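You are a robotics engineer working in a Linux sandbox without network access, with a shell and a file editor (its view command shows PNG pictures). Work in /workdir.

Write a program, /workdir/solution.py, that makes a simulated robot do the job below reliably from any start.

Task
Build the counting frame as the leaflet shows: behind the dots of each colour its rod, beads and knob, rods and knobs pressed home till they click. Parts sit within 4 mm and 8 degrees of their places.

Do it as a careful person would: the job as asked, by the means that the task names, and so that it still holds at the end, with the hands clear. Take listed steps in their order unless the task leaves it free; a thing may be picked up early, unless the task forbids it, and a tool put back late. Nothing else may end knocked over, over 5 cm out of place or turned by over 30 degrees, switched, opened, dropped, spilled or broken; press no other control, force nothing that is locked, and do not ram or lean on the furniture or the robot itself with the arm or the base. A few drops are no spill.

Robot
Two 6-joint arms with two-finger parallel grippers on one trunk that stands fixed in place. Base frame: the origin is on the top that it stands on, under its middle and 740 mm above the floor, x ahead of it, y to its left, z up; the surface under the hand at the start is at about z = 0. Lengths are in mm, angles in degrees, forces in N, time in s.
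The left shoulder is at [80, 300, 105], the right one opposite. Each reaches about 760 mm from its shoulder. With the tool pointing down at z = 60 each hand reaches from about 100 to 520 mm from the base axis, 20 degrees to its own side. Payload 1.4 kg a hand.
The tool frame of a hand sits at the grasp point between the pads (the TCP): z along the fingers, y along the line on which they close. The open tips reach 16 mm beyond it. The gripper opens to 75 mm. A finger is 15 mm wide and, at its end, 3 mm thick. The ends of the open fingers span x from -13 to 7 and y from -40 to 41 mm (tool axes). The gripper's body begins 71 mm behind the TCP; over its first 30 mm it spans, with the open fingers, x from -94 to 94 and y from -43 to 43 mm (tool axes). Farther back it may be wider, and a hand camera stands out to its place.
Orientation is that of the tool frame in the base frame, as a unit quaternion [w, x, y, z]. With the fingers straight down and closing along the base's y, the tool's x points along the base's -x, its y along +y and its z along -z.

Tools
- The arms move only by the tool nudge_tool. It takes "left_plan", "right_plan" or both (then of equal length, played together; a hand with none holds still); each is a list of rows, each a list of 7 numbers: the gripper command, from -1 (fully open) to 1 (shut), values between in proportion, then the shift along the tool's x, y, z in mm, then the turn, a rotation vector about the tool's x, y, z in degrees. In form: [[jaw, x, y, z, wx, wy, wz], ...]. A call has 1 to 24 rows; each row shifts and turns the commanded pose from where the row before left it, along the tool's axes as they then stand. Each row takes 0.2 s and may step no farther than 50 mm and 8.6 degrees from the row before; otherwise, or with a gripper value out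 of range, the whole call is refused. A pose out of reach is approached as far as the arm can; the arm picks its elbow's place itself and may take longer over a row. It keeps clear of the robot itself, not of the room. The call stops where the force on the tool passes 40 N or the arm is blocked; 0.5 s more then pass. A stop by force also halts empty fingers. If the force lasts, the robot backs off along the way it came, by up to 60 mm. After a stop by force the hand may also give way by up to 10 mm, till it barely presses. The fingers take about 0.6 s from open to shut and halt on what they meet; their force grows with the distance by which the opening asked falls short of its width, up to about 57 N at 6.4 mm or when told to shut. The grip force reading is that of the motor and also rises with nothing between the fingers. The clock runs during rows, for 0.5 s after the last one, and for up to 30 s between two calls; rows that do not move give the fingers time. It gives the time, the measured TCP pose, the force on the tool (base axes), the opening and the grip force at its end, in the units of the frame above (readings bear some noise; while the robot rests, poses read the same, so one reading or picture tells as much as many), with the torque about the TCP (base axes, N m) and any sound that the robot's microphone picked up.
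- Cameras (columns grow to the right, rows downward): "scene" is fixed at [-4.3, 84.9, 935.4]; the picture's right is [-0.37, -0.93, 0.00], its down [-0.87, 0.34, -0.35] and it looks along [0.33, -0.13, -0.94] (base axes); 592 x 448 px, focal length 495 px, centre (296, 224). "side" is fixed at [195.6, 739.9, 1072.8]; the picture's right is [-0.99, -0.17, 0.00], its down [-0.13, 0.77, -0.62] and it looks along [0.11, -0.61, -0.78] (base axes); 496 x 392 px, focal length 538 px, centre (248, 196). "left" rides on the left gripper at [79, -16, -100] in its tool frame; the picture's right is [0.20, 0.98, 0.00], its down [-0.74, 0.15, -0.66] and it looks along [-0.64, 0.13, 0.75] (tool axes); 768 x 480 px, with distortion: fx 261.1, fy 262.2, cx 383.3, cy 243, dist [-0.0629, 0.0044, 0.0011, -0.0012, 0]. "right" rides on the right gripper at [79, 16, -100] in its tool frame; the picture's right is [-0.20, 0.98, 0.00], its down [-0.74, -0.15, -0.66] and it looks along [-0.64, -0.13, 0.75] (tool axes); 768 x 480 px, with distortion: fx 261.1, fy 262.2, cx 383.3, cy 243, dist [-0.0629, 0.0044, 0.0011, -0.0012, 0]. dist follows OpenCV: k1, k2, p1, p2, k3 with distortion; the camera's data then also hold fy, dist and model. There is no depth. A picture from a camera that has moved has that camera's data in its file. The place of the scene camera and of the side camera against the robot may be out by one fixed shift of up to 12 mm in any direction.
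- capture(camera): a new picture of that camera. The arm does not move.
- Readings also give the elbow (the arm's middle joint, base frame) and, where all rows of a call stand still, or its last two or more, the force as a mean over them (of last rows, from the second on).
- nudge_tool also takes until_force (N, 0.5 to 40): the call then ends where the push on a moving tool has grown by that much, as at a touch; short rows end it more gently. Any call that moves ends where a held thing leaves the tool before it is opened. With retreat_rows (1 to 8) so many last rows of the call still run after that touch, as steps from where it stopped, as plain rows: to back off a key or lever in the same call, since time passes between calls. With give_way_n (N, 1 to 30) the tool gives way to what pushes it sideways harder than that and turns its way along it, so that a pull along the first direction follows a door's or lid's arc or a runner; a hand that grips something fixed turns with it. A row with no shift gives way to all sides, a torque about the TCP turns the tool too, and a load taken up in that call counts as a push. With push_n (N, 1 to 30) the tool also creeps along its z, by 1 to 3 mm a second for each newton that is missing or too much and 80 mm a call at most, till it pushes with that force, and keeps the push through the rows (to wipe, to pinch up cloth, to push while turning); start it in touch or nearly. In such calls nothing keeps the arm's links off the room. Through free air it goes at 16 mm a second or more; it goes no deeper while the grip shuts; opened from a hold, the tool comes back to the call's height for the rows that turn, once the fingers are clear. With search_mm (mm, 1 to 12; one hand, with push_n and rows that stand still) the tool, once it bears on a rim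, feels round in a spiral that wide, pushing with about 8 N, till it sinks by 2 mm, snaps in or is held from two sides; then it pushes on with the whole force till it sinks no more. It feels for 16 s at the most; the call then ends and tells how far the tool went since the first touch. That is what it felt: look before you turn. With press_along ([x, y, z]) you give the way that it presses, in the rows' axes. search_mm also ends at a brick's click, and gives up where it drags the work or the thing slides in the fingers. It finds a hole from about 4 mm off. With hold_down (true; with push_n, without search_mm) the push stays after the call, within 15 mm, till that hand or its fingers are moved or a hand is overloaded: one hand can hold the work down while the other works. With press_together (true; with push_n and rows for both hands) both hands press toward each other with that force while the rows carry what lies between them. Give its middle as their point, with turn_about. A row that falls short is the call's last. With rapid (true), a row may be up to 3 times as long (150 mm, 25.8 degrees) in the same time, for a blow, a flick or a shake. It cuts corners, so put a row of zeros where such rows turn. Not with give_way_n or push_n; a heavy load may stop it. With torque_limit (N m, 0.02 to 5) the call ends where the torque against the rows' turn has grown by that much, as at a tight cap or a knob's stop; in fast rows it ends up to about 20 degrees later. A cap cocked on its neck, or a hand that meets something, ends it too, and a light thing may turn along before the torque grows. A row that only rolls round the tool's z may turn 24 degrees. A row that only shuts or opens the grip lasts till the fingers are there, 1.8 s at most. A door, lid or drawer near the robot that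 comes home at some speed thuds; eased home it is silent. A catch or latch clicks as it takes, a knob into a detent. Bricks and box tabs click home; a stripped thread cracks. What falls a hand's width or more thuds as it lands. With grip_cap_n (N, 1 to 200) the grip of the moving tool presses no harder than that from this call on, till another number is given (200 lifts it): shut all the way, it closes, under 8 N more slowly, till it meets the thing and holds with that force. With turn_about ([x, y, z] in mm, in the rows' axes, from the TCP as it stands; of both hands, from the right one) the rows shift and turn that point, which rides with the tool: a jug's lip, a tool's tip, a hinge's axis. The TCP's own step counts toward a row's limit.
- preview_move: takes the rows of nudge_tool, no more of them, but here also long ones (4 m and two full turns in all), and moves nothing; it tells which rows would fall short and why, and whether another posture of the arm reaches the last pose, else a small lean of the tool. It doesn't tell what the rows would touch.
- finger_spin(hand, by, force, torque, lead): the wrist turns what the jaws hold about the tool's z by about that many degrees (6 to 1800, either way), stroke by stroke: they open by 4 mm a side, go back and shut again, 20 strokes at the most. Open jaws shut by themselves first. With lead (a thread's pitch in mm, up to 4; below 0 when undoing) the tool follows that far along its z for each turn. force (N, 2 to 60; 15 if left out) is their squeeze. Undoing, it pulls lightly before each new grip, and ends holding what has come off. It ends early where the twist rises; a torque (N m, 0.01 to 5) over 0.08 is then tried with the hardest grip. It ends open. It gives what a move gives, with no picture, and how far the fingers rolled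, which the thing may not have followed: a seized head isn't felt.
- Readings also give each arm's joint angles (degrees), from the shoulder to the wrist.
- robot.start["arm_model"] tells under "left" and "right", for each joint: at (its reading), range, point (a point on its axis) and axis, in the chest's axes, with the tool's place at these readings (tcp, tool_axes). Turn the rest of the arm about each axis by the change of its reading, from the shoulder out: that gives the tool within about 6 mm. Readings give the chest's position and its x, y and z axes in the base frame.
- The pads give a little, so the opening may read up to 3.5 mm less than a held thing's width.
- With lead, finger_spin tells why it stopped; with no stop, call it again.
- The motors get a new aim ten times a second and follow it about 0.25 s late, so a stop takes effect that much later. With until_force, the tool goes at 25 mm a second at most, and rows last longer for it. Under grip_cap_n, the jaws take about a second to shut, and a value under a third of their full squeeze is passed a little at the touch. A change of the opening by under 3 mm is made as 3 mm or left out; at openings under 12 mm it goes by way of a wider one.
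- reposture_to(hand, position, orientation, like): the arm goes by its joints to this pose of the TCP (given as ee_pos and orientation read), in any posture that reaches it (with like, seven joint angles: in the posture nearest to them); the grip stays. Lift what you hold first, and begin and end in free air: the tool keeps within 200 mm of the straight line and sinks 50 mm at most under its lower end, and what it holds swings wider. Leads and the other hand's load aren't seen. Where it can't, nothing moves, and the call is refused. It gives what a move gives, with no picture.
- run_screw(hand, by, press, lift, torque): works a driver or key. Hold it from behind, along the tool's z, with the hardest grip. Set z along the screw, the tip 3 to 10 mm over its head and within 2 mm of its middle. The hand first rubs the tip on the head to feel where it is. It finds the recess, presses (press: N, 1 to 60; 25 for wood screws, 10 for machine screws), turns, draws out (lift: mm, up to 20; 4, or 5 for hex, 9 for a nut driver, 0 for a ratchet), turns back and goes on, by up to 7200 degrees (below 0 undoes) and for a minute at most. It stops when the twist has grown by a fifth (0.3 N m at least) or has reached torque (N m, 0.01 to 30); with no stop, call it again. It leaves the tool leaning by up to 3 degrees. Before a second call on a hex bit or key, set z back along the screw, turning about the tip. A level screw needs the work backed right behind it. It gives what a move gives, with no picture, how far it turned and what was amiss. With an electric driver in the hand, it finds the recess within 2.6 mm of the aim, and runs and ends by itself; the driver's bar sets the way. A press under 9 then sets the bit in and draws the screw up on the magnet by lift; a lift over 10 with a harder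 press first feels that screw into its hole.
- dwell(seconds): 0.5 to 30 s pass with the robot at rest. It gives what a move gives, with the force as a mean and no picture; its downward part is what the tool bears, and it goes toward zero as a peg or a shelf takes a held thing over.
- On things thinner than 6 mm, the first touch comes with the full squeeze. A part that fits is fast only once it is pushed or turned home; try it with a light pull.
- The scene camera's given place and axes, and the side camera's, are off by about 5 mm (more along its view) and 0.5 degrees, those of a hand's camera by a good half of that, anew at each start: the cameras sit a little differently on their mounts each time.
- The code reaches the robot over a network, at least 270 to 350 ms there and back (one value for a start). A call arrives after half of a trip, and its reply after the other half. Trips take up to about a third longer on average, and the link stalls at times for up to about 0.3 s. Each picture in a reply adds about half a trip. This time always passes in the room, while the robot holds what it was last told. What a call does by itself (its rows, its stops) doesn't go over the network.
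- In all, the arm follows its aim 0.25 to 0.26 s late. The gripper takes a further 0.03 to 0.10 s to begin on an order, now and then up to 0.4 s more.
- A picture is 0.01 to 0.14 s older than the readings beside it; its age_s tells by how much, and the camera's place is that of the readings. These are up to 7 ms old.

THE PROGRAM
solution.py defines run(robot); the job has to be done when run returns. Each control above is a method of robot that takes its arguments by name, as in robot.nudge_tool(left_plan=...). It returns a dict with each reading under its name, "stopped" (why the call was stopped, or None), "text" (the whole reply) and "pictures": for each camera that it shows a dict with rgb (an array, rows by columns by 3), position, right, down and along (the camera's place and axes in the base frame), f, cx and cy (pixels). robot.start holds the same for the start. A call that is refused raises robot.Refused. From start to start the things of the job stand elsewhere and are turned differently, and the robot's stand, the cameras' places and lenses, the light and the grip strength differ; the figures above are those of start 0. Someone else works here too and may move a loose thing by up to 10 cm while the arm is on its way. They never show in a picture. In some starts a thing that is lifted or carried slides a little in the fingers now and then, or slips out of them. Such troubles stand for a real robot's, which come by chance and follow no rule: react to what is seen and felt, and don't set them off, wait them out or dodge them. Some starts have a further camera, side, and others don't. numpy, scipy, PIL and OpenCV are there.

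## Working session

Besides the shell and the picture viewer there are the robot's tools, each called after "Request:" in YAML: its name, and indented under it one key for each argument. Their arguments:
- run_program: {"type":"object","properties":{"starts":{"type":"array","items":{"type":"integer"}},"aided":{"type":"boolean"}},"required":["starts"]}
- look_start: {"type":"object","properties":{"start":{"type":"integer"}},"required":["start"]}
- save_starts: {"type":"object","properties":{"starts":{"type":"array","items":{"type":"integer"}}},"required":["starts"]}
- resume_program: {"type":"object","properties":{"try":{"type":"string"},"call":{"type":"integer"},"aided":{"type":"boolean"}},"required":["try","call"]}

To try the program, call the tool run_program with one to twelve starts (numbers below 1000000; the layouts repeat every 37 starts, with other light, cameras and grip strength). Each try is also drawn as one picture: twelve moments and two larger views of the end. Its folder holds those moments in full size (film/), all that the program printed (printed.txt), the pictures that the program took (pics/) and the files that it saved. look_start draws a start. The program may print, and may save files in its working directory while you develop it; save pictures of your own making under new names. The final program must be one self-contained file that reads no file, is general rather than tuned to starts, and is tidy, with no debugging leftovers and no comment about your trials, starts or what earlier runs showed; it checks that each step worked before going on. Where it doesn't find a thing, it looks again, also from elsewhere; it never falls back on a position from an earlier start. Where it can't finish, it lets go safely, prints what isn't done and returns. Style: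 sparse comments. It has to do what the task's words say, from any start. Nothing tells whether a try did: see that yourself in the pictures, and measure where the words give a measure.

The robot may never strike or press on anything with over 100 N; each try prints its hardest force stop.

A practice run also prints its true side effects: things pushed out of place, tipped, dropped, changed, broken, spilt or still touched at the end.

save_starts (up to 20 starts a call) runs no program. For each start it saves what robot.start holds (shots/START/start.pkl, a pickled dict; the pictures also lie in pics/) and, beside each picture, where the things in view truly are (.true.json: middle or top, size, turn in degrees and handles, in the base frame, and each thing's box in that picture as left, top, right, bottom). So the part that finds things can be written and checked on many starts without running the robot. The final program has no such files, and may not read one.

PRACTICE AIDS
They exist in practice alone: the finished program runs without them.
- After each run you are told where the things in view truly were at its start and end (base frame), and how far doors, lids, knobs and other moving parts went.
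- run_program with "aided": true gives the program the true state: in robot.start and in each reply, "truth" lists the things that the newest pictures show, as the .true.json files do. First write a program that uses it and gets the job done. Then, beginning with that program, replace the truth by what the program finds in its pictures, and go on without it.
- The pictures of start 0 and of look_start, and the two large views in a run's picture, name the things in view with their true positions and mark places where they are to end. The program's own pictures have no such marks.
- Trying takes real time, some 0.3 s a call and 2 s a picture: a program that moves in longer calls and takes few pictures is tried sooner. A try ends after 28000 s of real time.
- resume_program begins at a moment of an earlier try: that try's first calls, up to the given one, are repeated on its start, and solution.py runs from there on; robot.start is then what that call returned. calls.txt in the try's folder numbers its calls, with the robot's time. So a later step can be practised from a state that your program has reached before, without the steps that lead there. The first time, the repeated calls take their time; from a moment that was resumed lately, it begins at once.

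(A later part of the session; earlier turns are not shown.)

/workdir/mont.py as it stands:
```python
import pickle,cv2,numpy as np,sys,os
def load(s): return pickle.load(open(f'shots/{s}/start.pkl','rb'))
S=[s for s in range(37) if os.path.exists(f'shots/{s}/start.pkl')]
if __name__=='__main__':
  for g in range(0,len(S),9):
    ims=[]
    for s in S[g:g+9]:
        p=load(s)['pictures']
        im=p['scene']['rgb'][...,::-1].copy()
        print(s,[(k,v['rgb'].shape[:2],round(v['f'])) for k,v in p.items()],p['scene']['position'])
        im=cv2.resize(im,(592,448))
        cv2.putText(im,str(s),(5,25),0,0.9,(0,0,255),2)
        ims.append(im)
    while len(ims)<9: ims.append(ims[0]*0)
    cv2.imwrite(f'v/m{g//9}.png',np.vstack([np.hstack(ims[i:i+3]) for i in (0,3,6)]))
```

View /workdir/v/a.png

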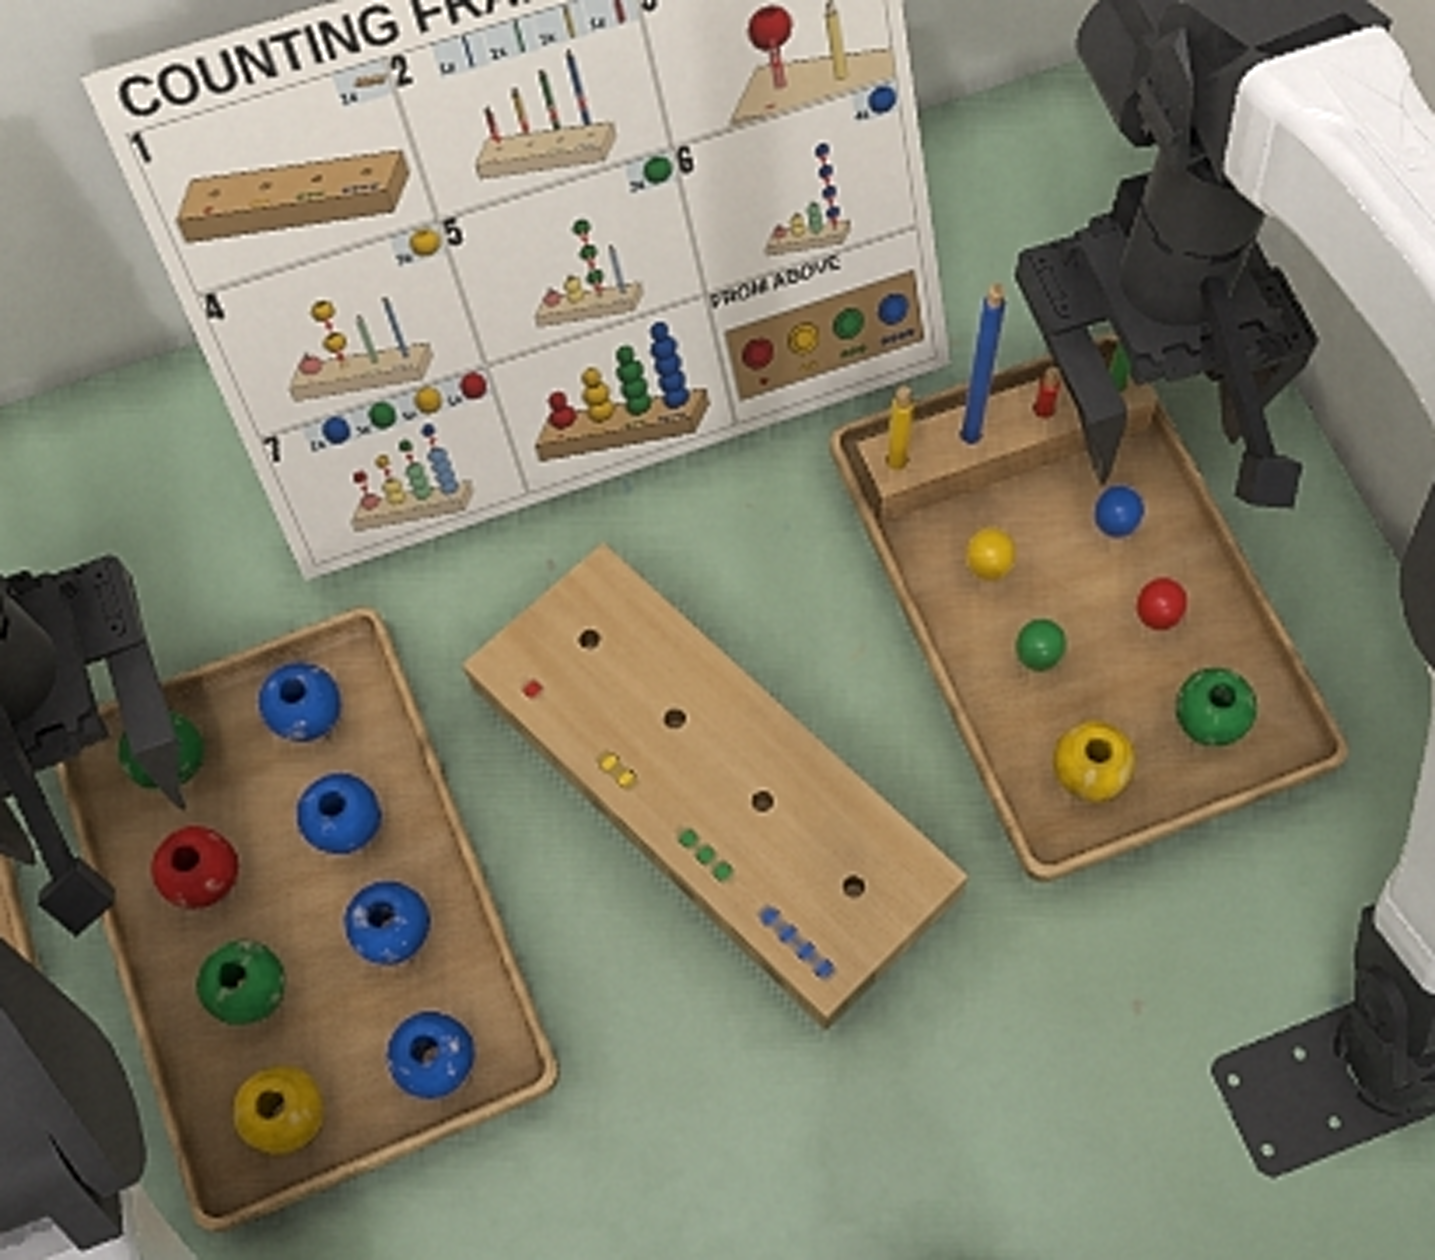

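View /workdir/v/m0.png

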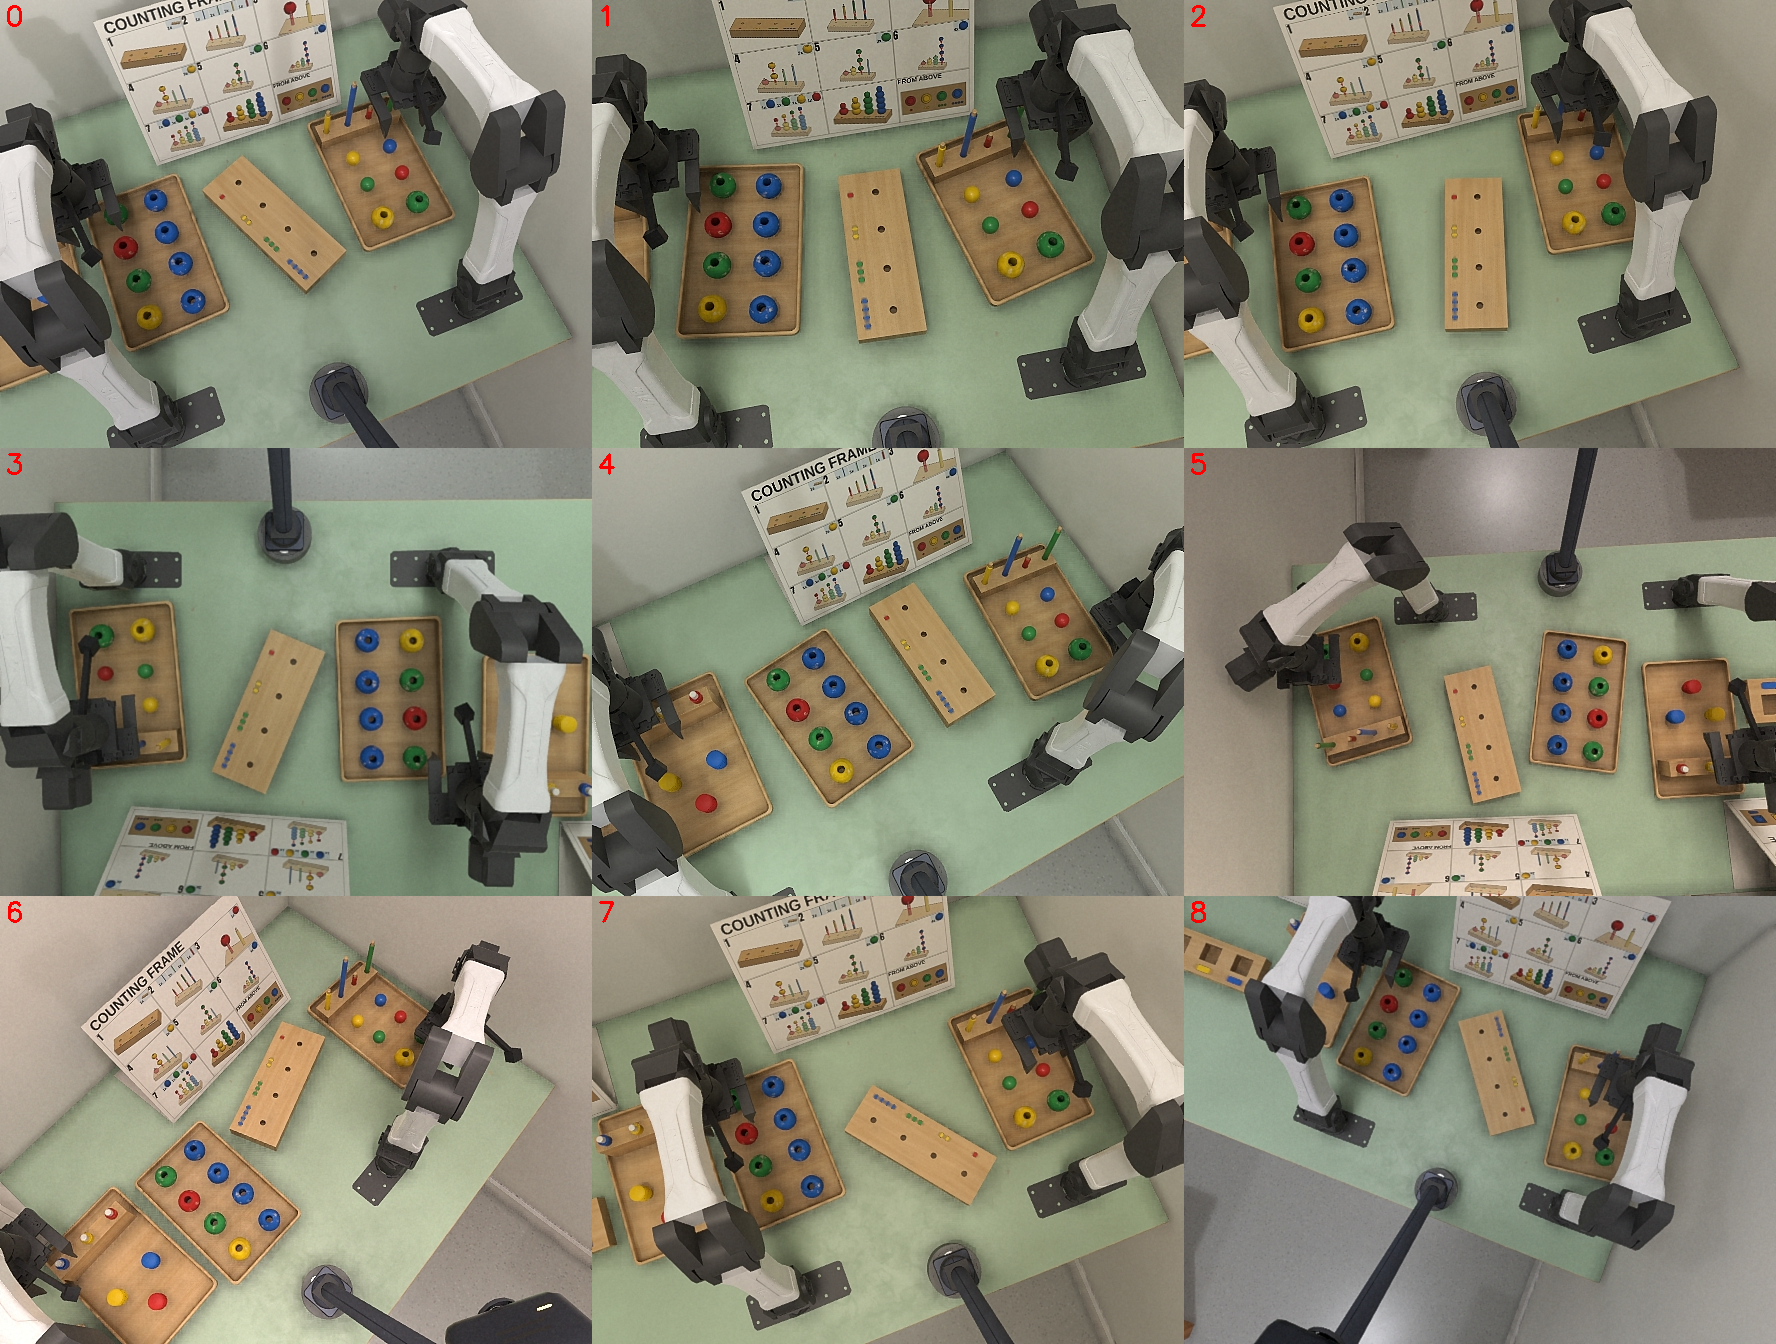

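View /workdir/v/m1.png

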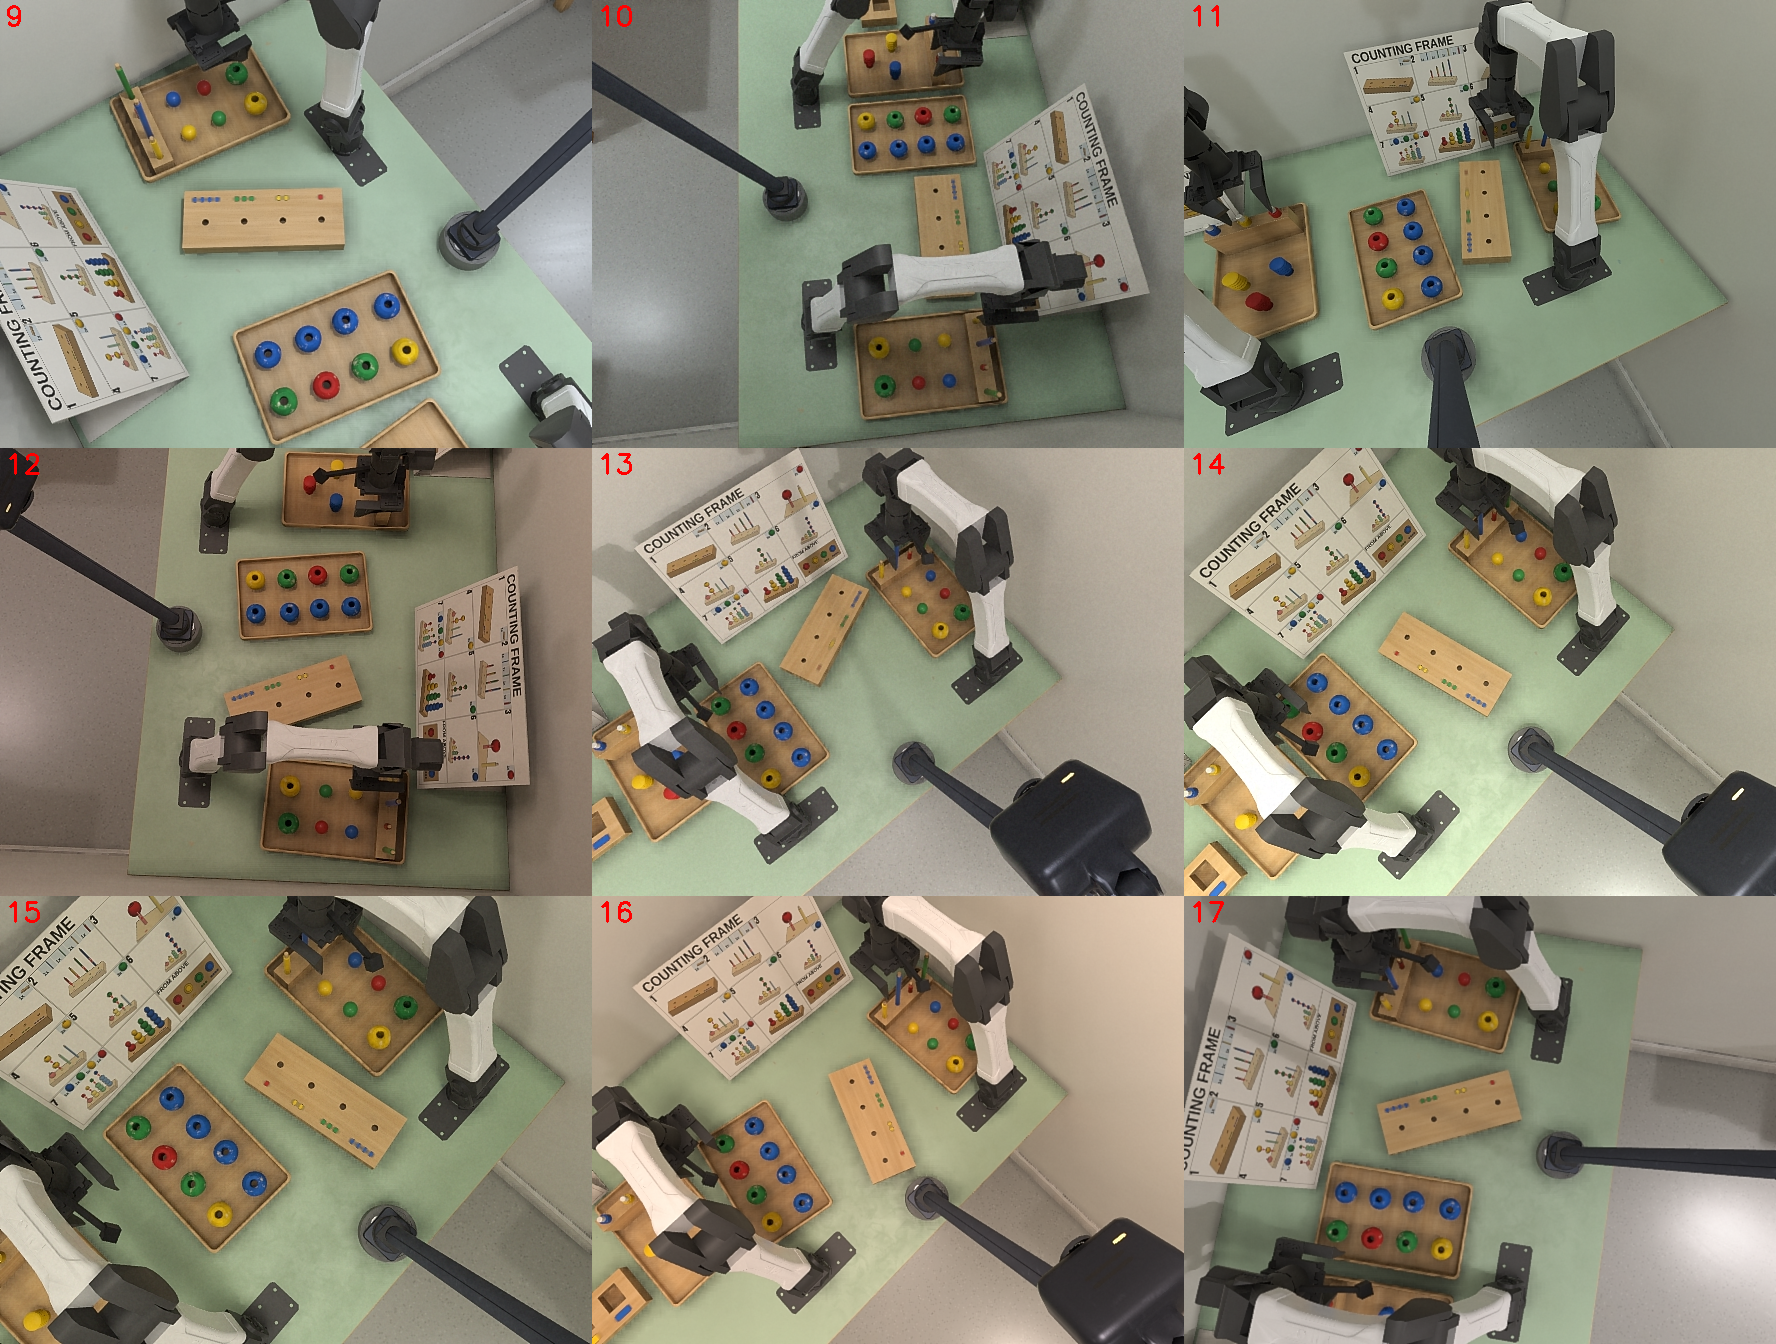

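View /workdir/v/m2.png

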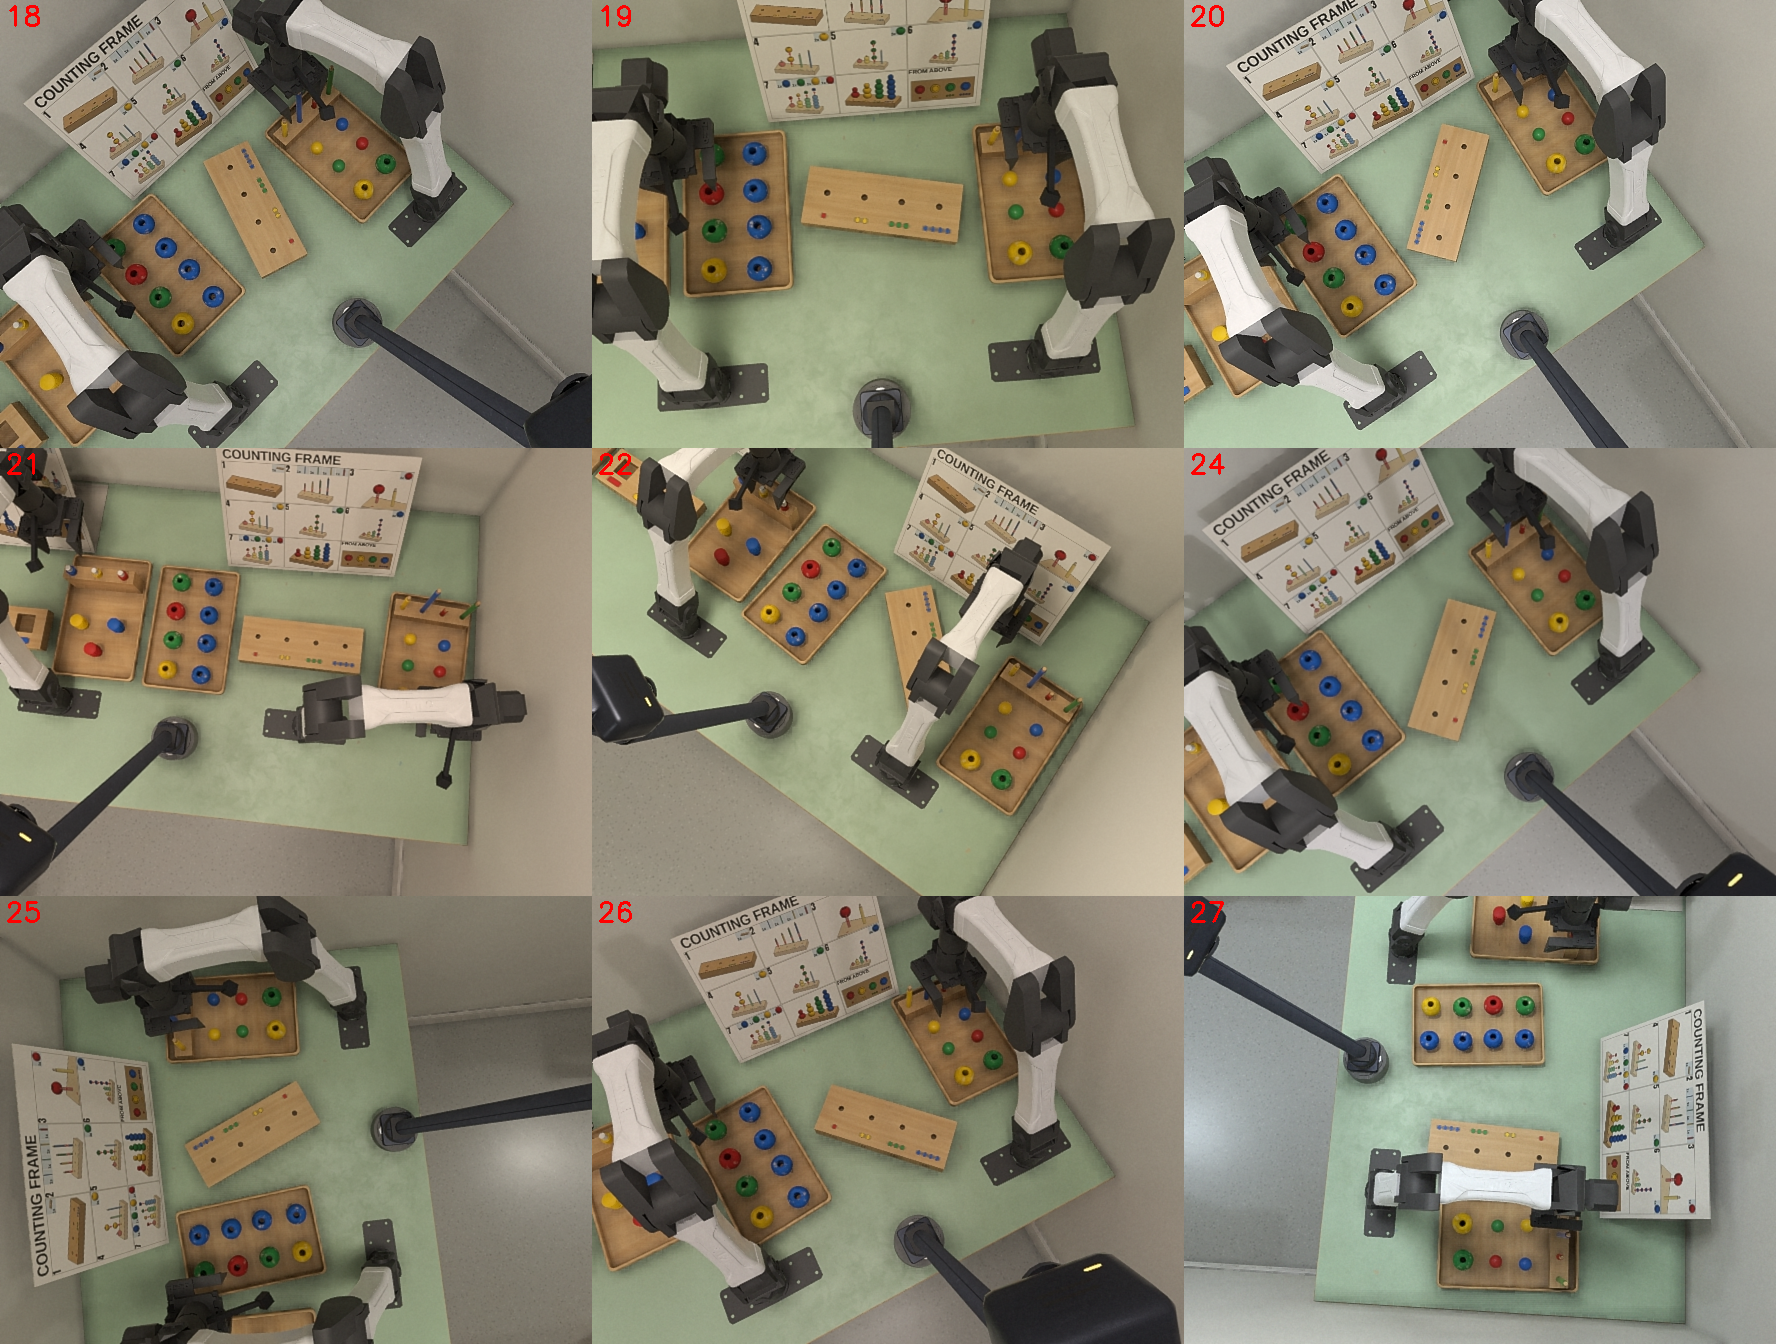

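View /workdir/v/m3.png

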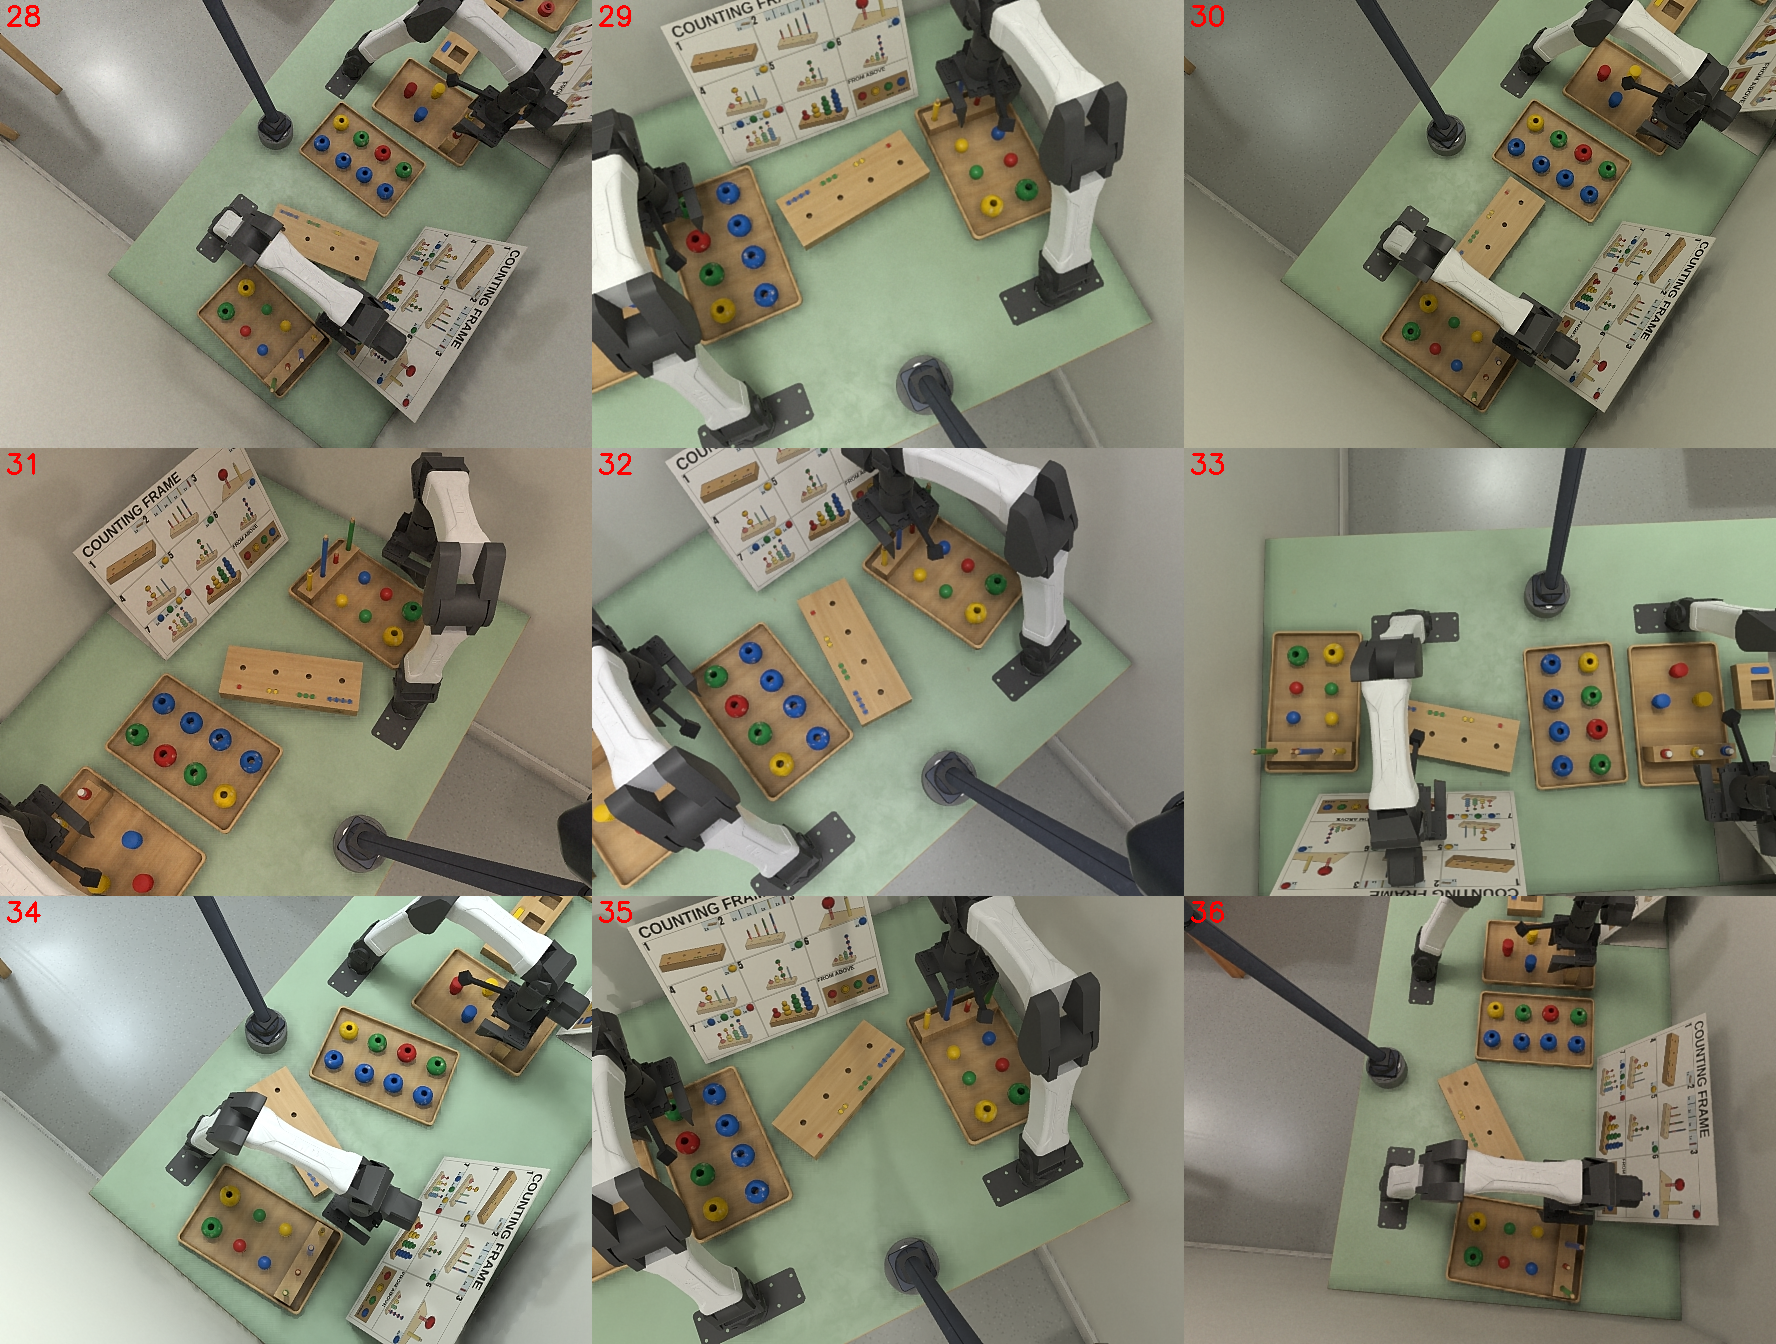

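```bash
cd /workdir; cat > tr.py <<'E'
import json,glob,numpy as np
from mont import *
def truth(s):
    out={}
    for f in glob.glob(f'shots/{s}/pics/*.true.json'):
        for t in json.load(open(f))['things']:
            out[(t['name'],tuple(t['centre']))]=t
    return list(out.values())
if __name__=='__main__':
  names={}
  for s in S:
    T=truth(s); st=load(s)
    for t in T: names.setdefault(t['name'],[]).append(t['centre']+t['size']+[t['tilt']])
    b=[t for t in T if 'frame base' in t['name']][0]
    print(s,len(T),b['centre'],b['yaw'],[(t['name'][0],[int(x) for x in t['centre'][:2]]) for t in sorted(T,key=lambda t:t['name']) if 'rod' in t['name']],np.round(st['left_ee_pos']).astype(int),np.round(st['right_ee_pos']).astype(int))
  for n,v in names.items(): print(n,len(v),np.min(v,0),np.max(v,0))
E
python3 tr.py
```

```text
0 16 [341.0, -7.0, 18.0] -156.0 [('g', [483, -324]), ('r', [483, -276]), ('y', [483, -180])] [396 295 123] [ 392 -296  127]
1 16 [303.0, -15.0, 18.0] 178.0 [('g', [474, -287]), ('r', [463, -240]), ('y', [441, -146])] [396 295 126] [ 399 -295  127]
2 16 [263.0, -59.0, 18.0] 164.0 [('g', [462, -392]), ('r', [468, -344]), ('y', [479, -249])] [397 295 108] [ 397 -296  124]
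3 16 [331.0, -32.0, 18.0] -23.0 [('g', [398, -364]), ('r', [395, -317]), ('y', [387, -221])] [396 296 126] [ 301 -296  129]
4 16 [365.0, -227.0, 18.0] -175.0 [('g', [438, -545]), ('r', [440, -497]), ('y', [446, -401])] [397 295 121] [ 162 -542  124]
5 16 [363.0, -207.0, 18.0] 10.0 [('g', [370, -541]), ('r', [359, -495]), ('y', [337, -401])] [395 296 121] [ 161 -541  124]
6 16 [365.0, -278.0, 18.0] 108.0 [('g', [393, -640]), ('r', [396, -592]), ('y', [402, -496])] [396 296 121] [  86 -554  125]
7 16 [251.0, -28.0, 18.0] 38.0 [('g', [445, -354]), ('r', [443, -306]), ('y', [439, -210])] [396 295 124] [ 304 -296  127]
8 16 [314.0, -32.0, 18.0] 37.0 [('g', [428, -357]), ('r', [422, -309]), ('y', [410, -214])] [397 296 128] [ 305 -296  127]
9 16 [287.0, -241.0, 18.0] -32.0 [('g', [365, -594]), ('r', [371, -547]), ('y', [383, -452])] [398 296 121] [ 162 -538  124]
10 16 [363.0, -129.0, 18.0] 88.0 [('g', [402, -479]), ('r', [402, -431]), ('y', [402, -335])] [398 296 107] [ 396 -297  129]
11 16 [294.0, -188.0, 18.0] 161.0 [('g', [404, -521]), ('r', [413, -473]), ('y', [430, -379])] [397 296 122] [ 398 -296  125]
12 16 [268.0, -151.0, 18.0] -159.0 [('g', [476, -471]), ('r', [479, -423]), ('y', [485, -327])] [396 296 121] [ 397 -295  124]
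13 16 [408.0, -38.0, 18.0] -63.0 [('g', [433, -386]), ('r', [434, -338]), ('y', [435, -242])] [398 295 114] [ 397 -295  124]
14 16 [273.0, -15.0, 18.0] -169.0 [('g', [425, -399]), ('r', [425, -353]), ('y', [425, -257])] [395 295 121] [ 396 -299  124]
15 16 [244.0, -105.0, 18.0] -172.0 [('g', [457, -386]), ('r', [459, -338]), ('y', [463, -242])] [397 296 109] [ 397 -295  125]
16 16 [226.0, -38.0, 18.0] -22.0 [('g', [399, -392]), ('r', [397, -344]), ('y', [394, -248])] [397 296 123] [ 397 -297  126]
17 16 [248.0, -52.0, 18.0] 24.0 [('g', [400, -397]), ('r', [405, -350]), ('y', [415, -252])] [398 295 118] [ 396 -298  125]
18 16 [329.0, -18.0, 18.0] -17.0 [('g', [405, -327]), ('r', [404, -279]), ('y', [401, -184])] [398 296 135] [ 387 -223  132]
19 16 [365.0, -32.0, 18.0] -102.0 [('r', [465, -342]), ('y', [466, -246])] [397 295 122] [ 392 -296  126]
20 16 [345.0, -37.0, 18.0] 132.0 [('r', [476, -348]), ('y', [481, -252])] [398 296 116] [ 398 -296  126]
21 16 [252.0, -271.0, 18.0] -91.0 [('g', [357, -649]), ('r', [360, -601]), ('y', [367, -505])] [397 296 122] [  71 -572  122]
22 16 [322.0, -189.0, 18.0] 45.0 [('g', [386, -538]), ('r', [386, -490]), ('y', [387, -394])] [392 295 122] [ 397 -296  124]
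24 16 [276.0, -22.0, 18.0] -56.0 [('g', [419, -386]), ('r', [421, -338]), ('y', [424, -242])] [397 295 121] [ 396 -295  125]
25 16 [319.0, -25.0, 18.0] 24.0 [('g', [450, -381]), ('r', [452, -333]), ('y', [457, -237])] [396 296 121] [ 397 -296  124]
26 16 [245.0, -51.0, 18.0] -135.0 [('r', [488, -329]), ('y', [488, -233])] [396 295 121] [ 397 -295  124]
27 16 [304.0, -192.0, 18.0] 177.0 [('g', [462, -465]), ('r', [461, -417]), ('y', [459, -321])] [398 295 119] [ 394 -295  129]
28 16 [291.0, -181.0, 18.0] -165.0 [('g', [405, -533]), ('r', [410, -485]), ('y', [422, -390])] [399 296 115] [ 397 -296  125]
29 16 [396.0, -29.0, 18.0] 99.0 [('r', [465, -334]), ('y', [467, -238])] [396 295 122] [ 398 -294  125]
30 16 [252.0, -143.0, 18.0] -91.0 [('g', [435, -480]), ('r', [434, -432]), ('y', [432, -336])] [397 296 121] [ 397 -296  124]
31 16 [291.0, -203.0, 18.0] -154.0 [('g', [363, -547]), ('r', [368, -499]), ('y', [379, -404])] [396 296 121] [ 162 -540  128]
32 16 [311.0, -21.0, 18.0] 168.0 [('g', [445, -328]), ('r', [434, -281]), ('y', [414, -188])] [396 295 123] [ 382 -224  127]
33 16 [302.0, -231.0, 18.0] -103.0 [('g', [323, -600]), ('r', [325, -552]), ('y', [329, -456])] [392 295 123] [ 397 -296  126]
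34 16 [214.0, -143.0, 18.0] -19.0 [('g', [412, -438]), ('r', [405, -390]), ('y', [393, -295])] [397 296 128] [ 383 -222  127]
35 16 [376.0, -22.0, 18.0] -63.0 [('g', [419, -380]), ('r', [419, -333]), ('y', [420, -236])] [396 296 122] [ 396 -293  125]
36 16 [254.0, -126.0, 18.0] -60.0 [('g', [468, -496]), ('r', [472, -448]), ('y', [480, -352])] [397 296 121] [ 398 -295  124]
counting frame base 36 [ 214. -278.   18.  290.  110.   36.    0.] [408.  -7.  18. 290. 110.  36.   0.]
red dough bead 36 [282.  44.  22.  45.  45.  34.   0.] [415. 297.  22.  45.  45.  34.   0.]
yellow dough bead 72 [ 115. -522.   22.   45.   45.   34.    0.] [275. 295.  22.  45.  45.  34.   0.]
green dough bead 108 [ 116. -601.   22.   45.   45.   34.    0.] [490. 297.  22.  45.  45.  34.   0.]
blue dough bead 144 [128. -48.  22.  45.  45.  34.   0.] [487. 216.  22.  45.  45.  34.   0.]
red rod 36 [ 325. -601.   43.   12.   12.   67.    0.] [ 488. -240.   43.   12.   12.   67.    0.]
red knob 36 [ 187. -607.   20.   29.   29.   29.    0.] [ 351. -287.   20.   29.   29.   29.    0.]
yellow rod 36 [ 329. -505.   60.   12.   12.  101.    0.] [ 488. -146.   60.   12.   12.  101.    3.]
yellow knob 36 [ 258. -532.   20.   29.   29.   29.    0.] [ 418. -194.   20.   29.   29.   29.    0.]
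green rod 32 [ 323. -649.   77.   12.   12.  135.    0.] [ 483. -287.   77.   12.   12.  135.    1.]
green knob 4 [ 331. -280.   20.   29.   29.   29.    0.] [ 353. -268.   20.   29.   29.   29.    0.]
```

```bash
cd /workdir; python3 -c "
import cv2,numpy as np
ims=[cv2.imread(f'shots/{s}/pics/000_right.png') for s in (3,7,10,33)]
cv2.imwrite('v/a.png',np.vstack([np.hstack(ims[:2]),np.hstack(ims[2:])]))
ims=[cv2.resize(cv2.imread(f'shots/{s}/pics/000_side.png'),None,fx=1.6,fy=1.6,interpolation=cv2.INTER_CUBIC) for s in (4,10,21,33)]
cv2.imwrite('v/b.png',np.vstack([np.hstack(ims[:2]),np.hstack(ims[2:])]))"
```

```text
(no output)
```

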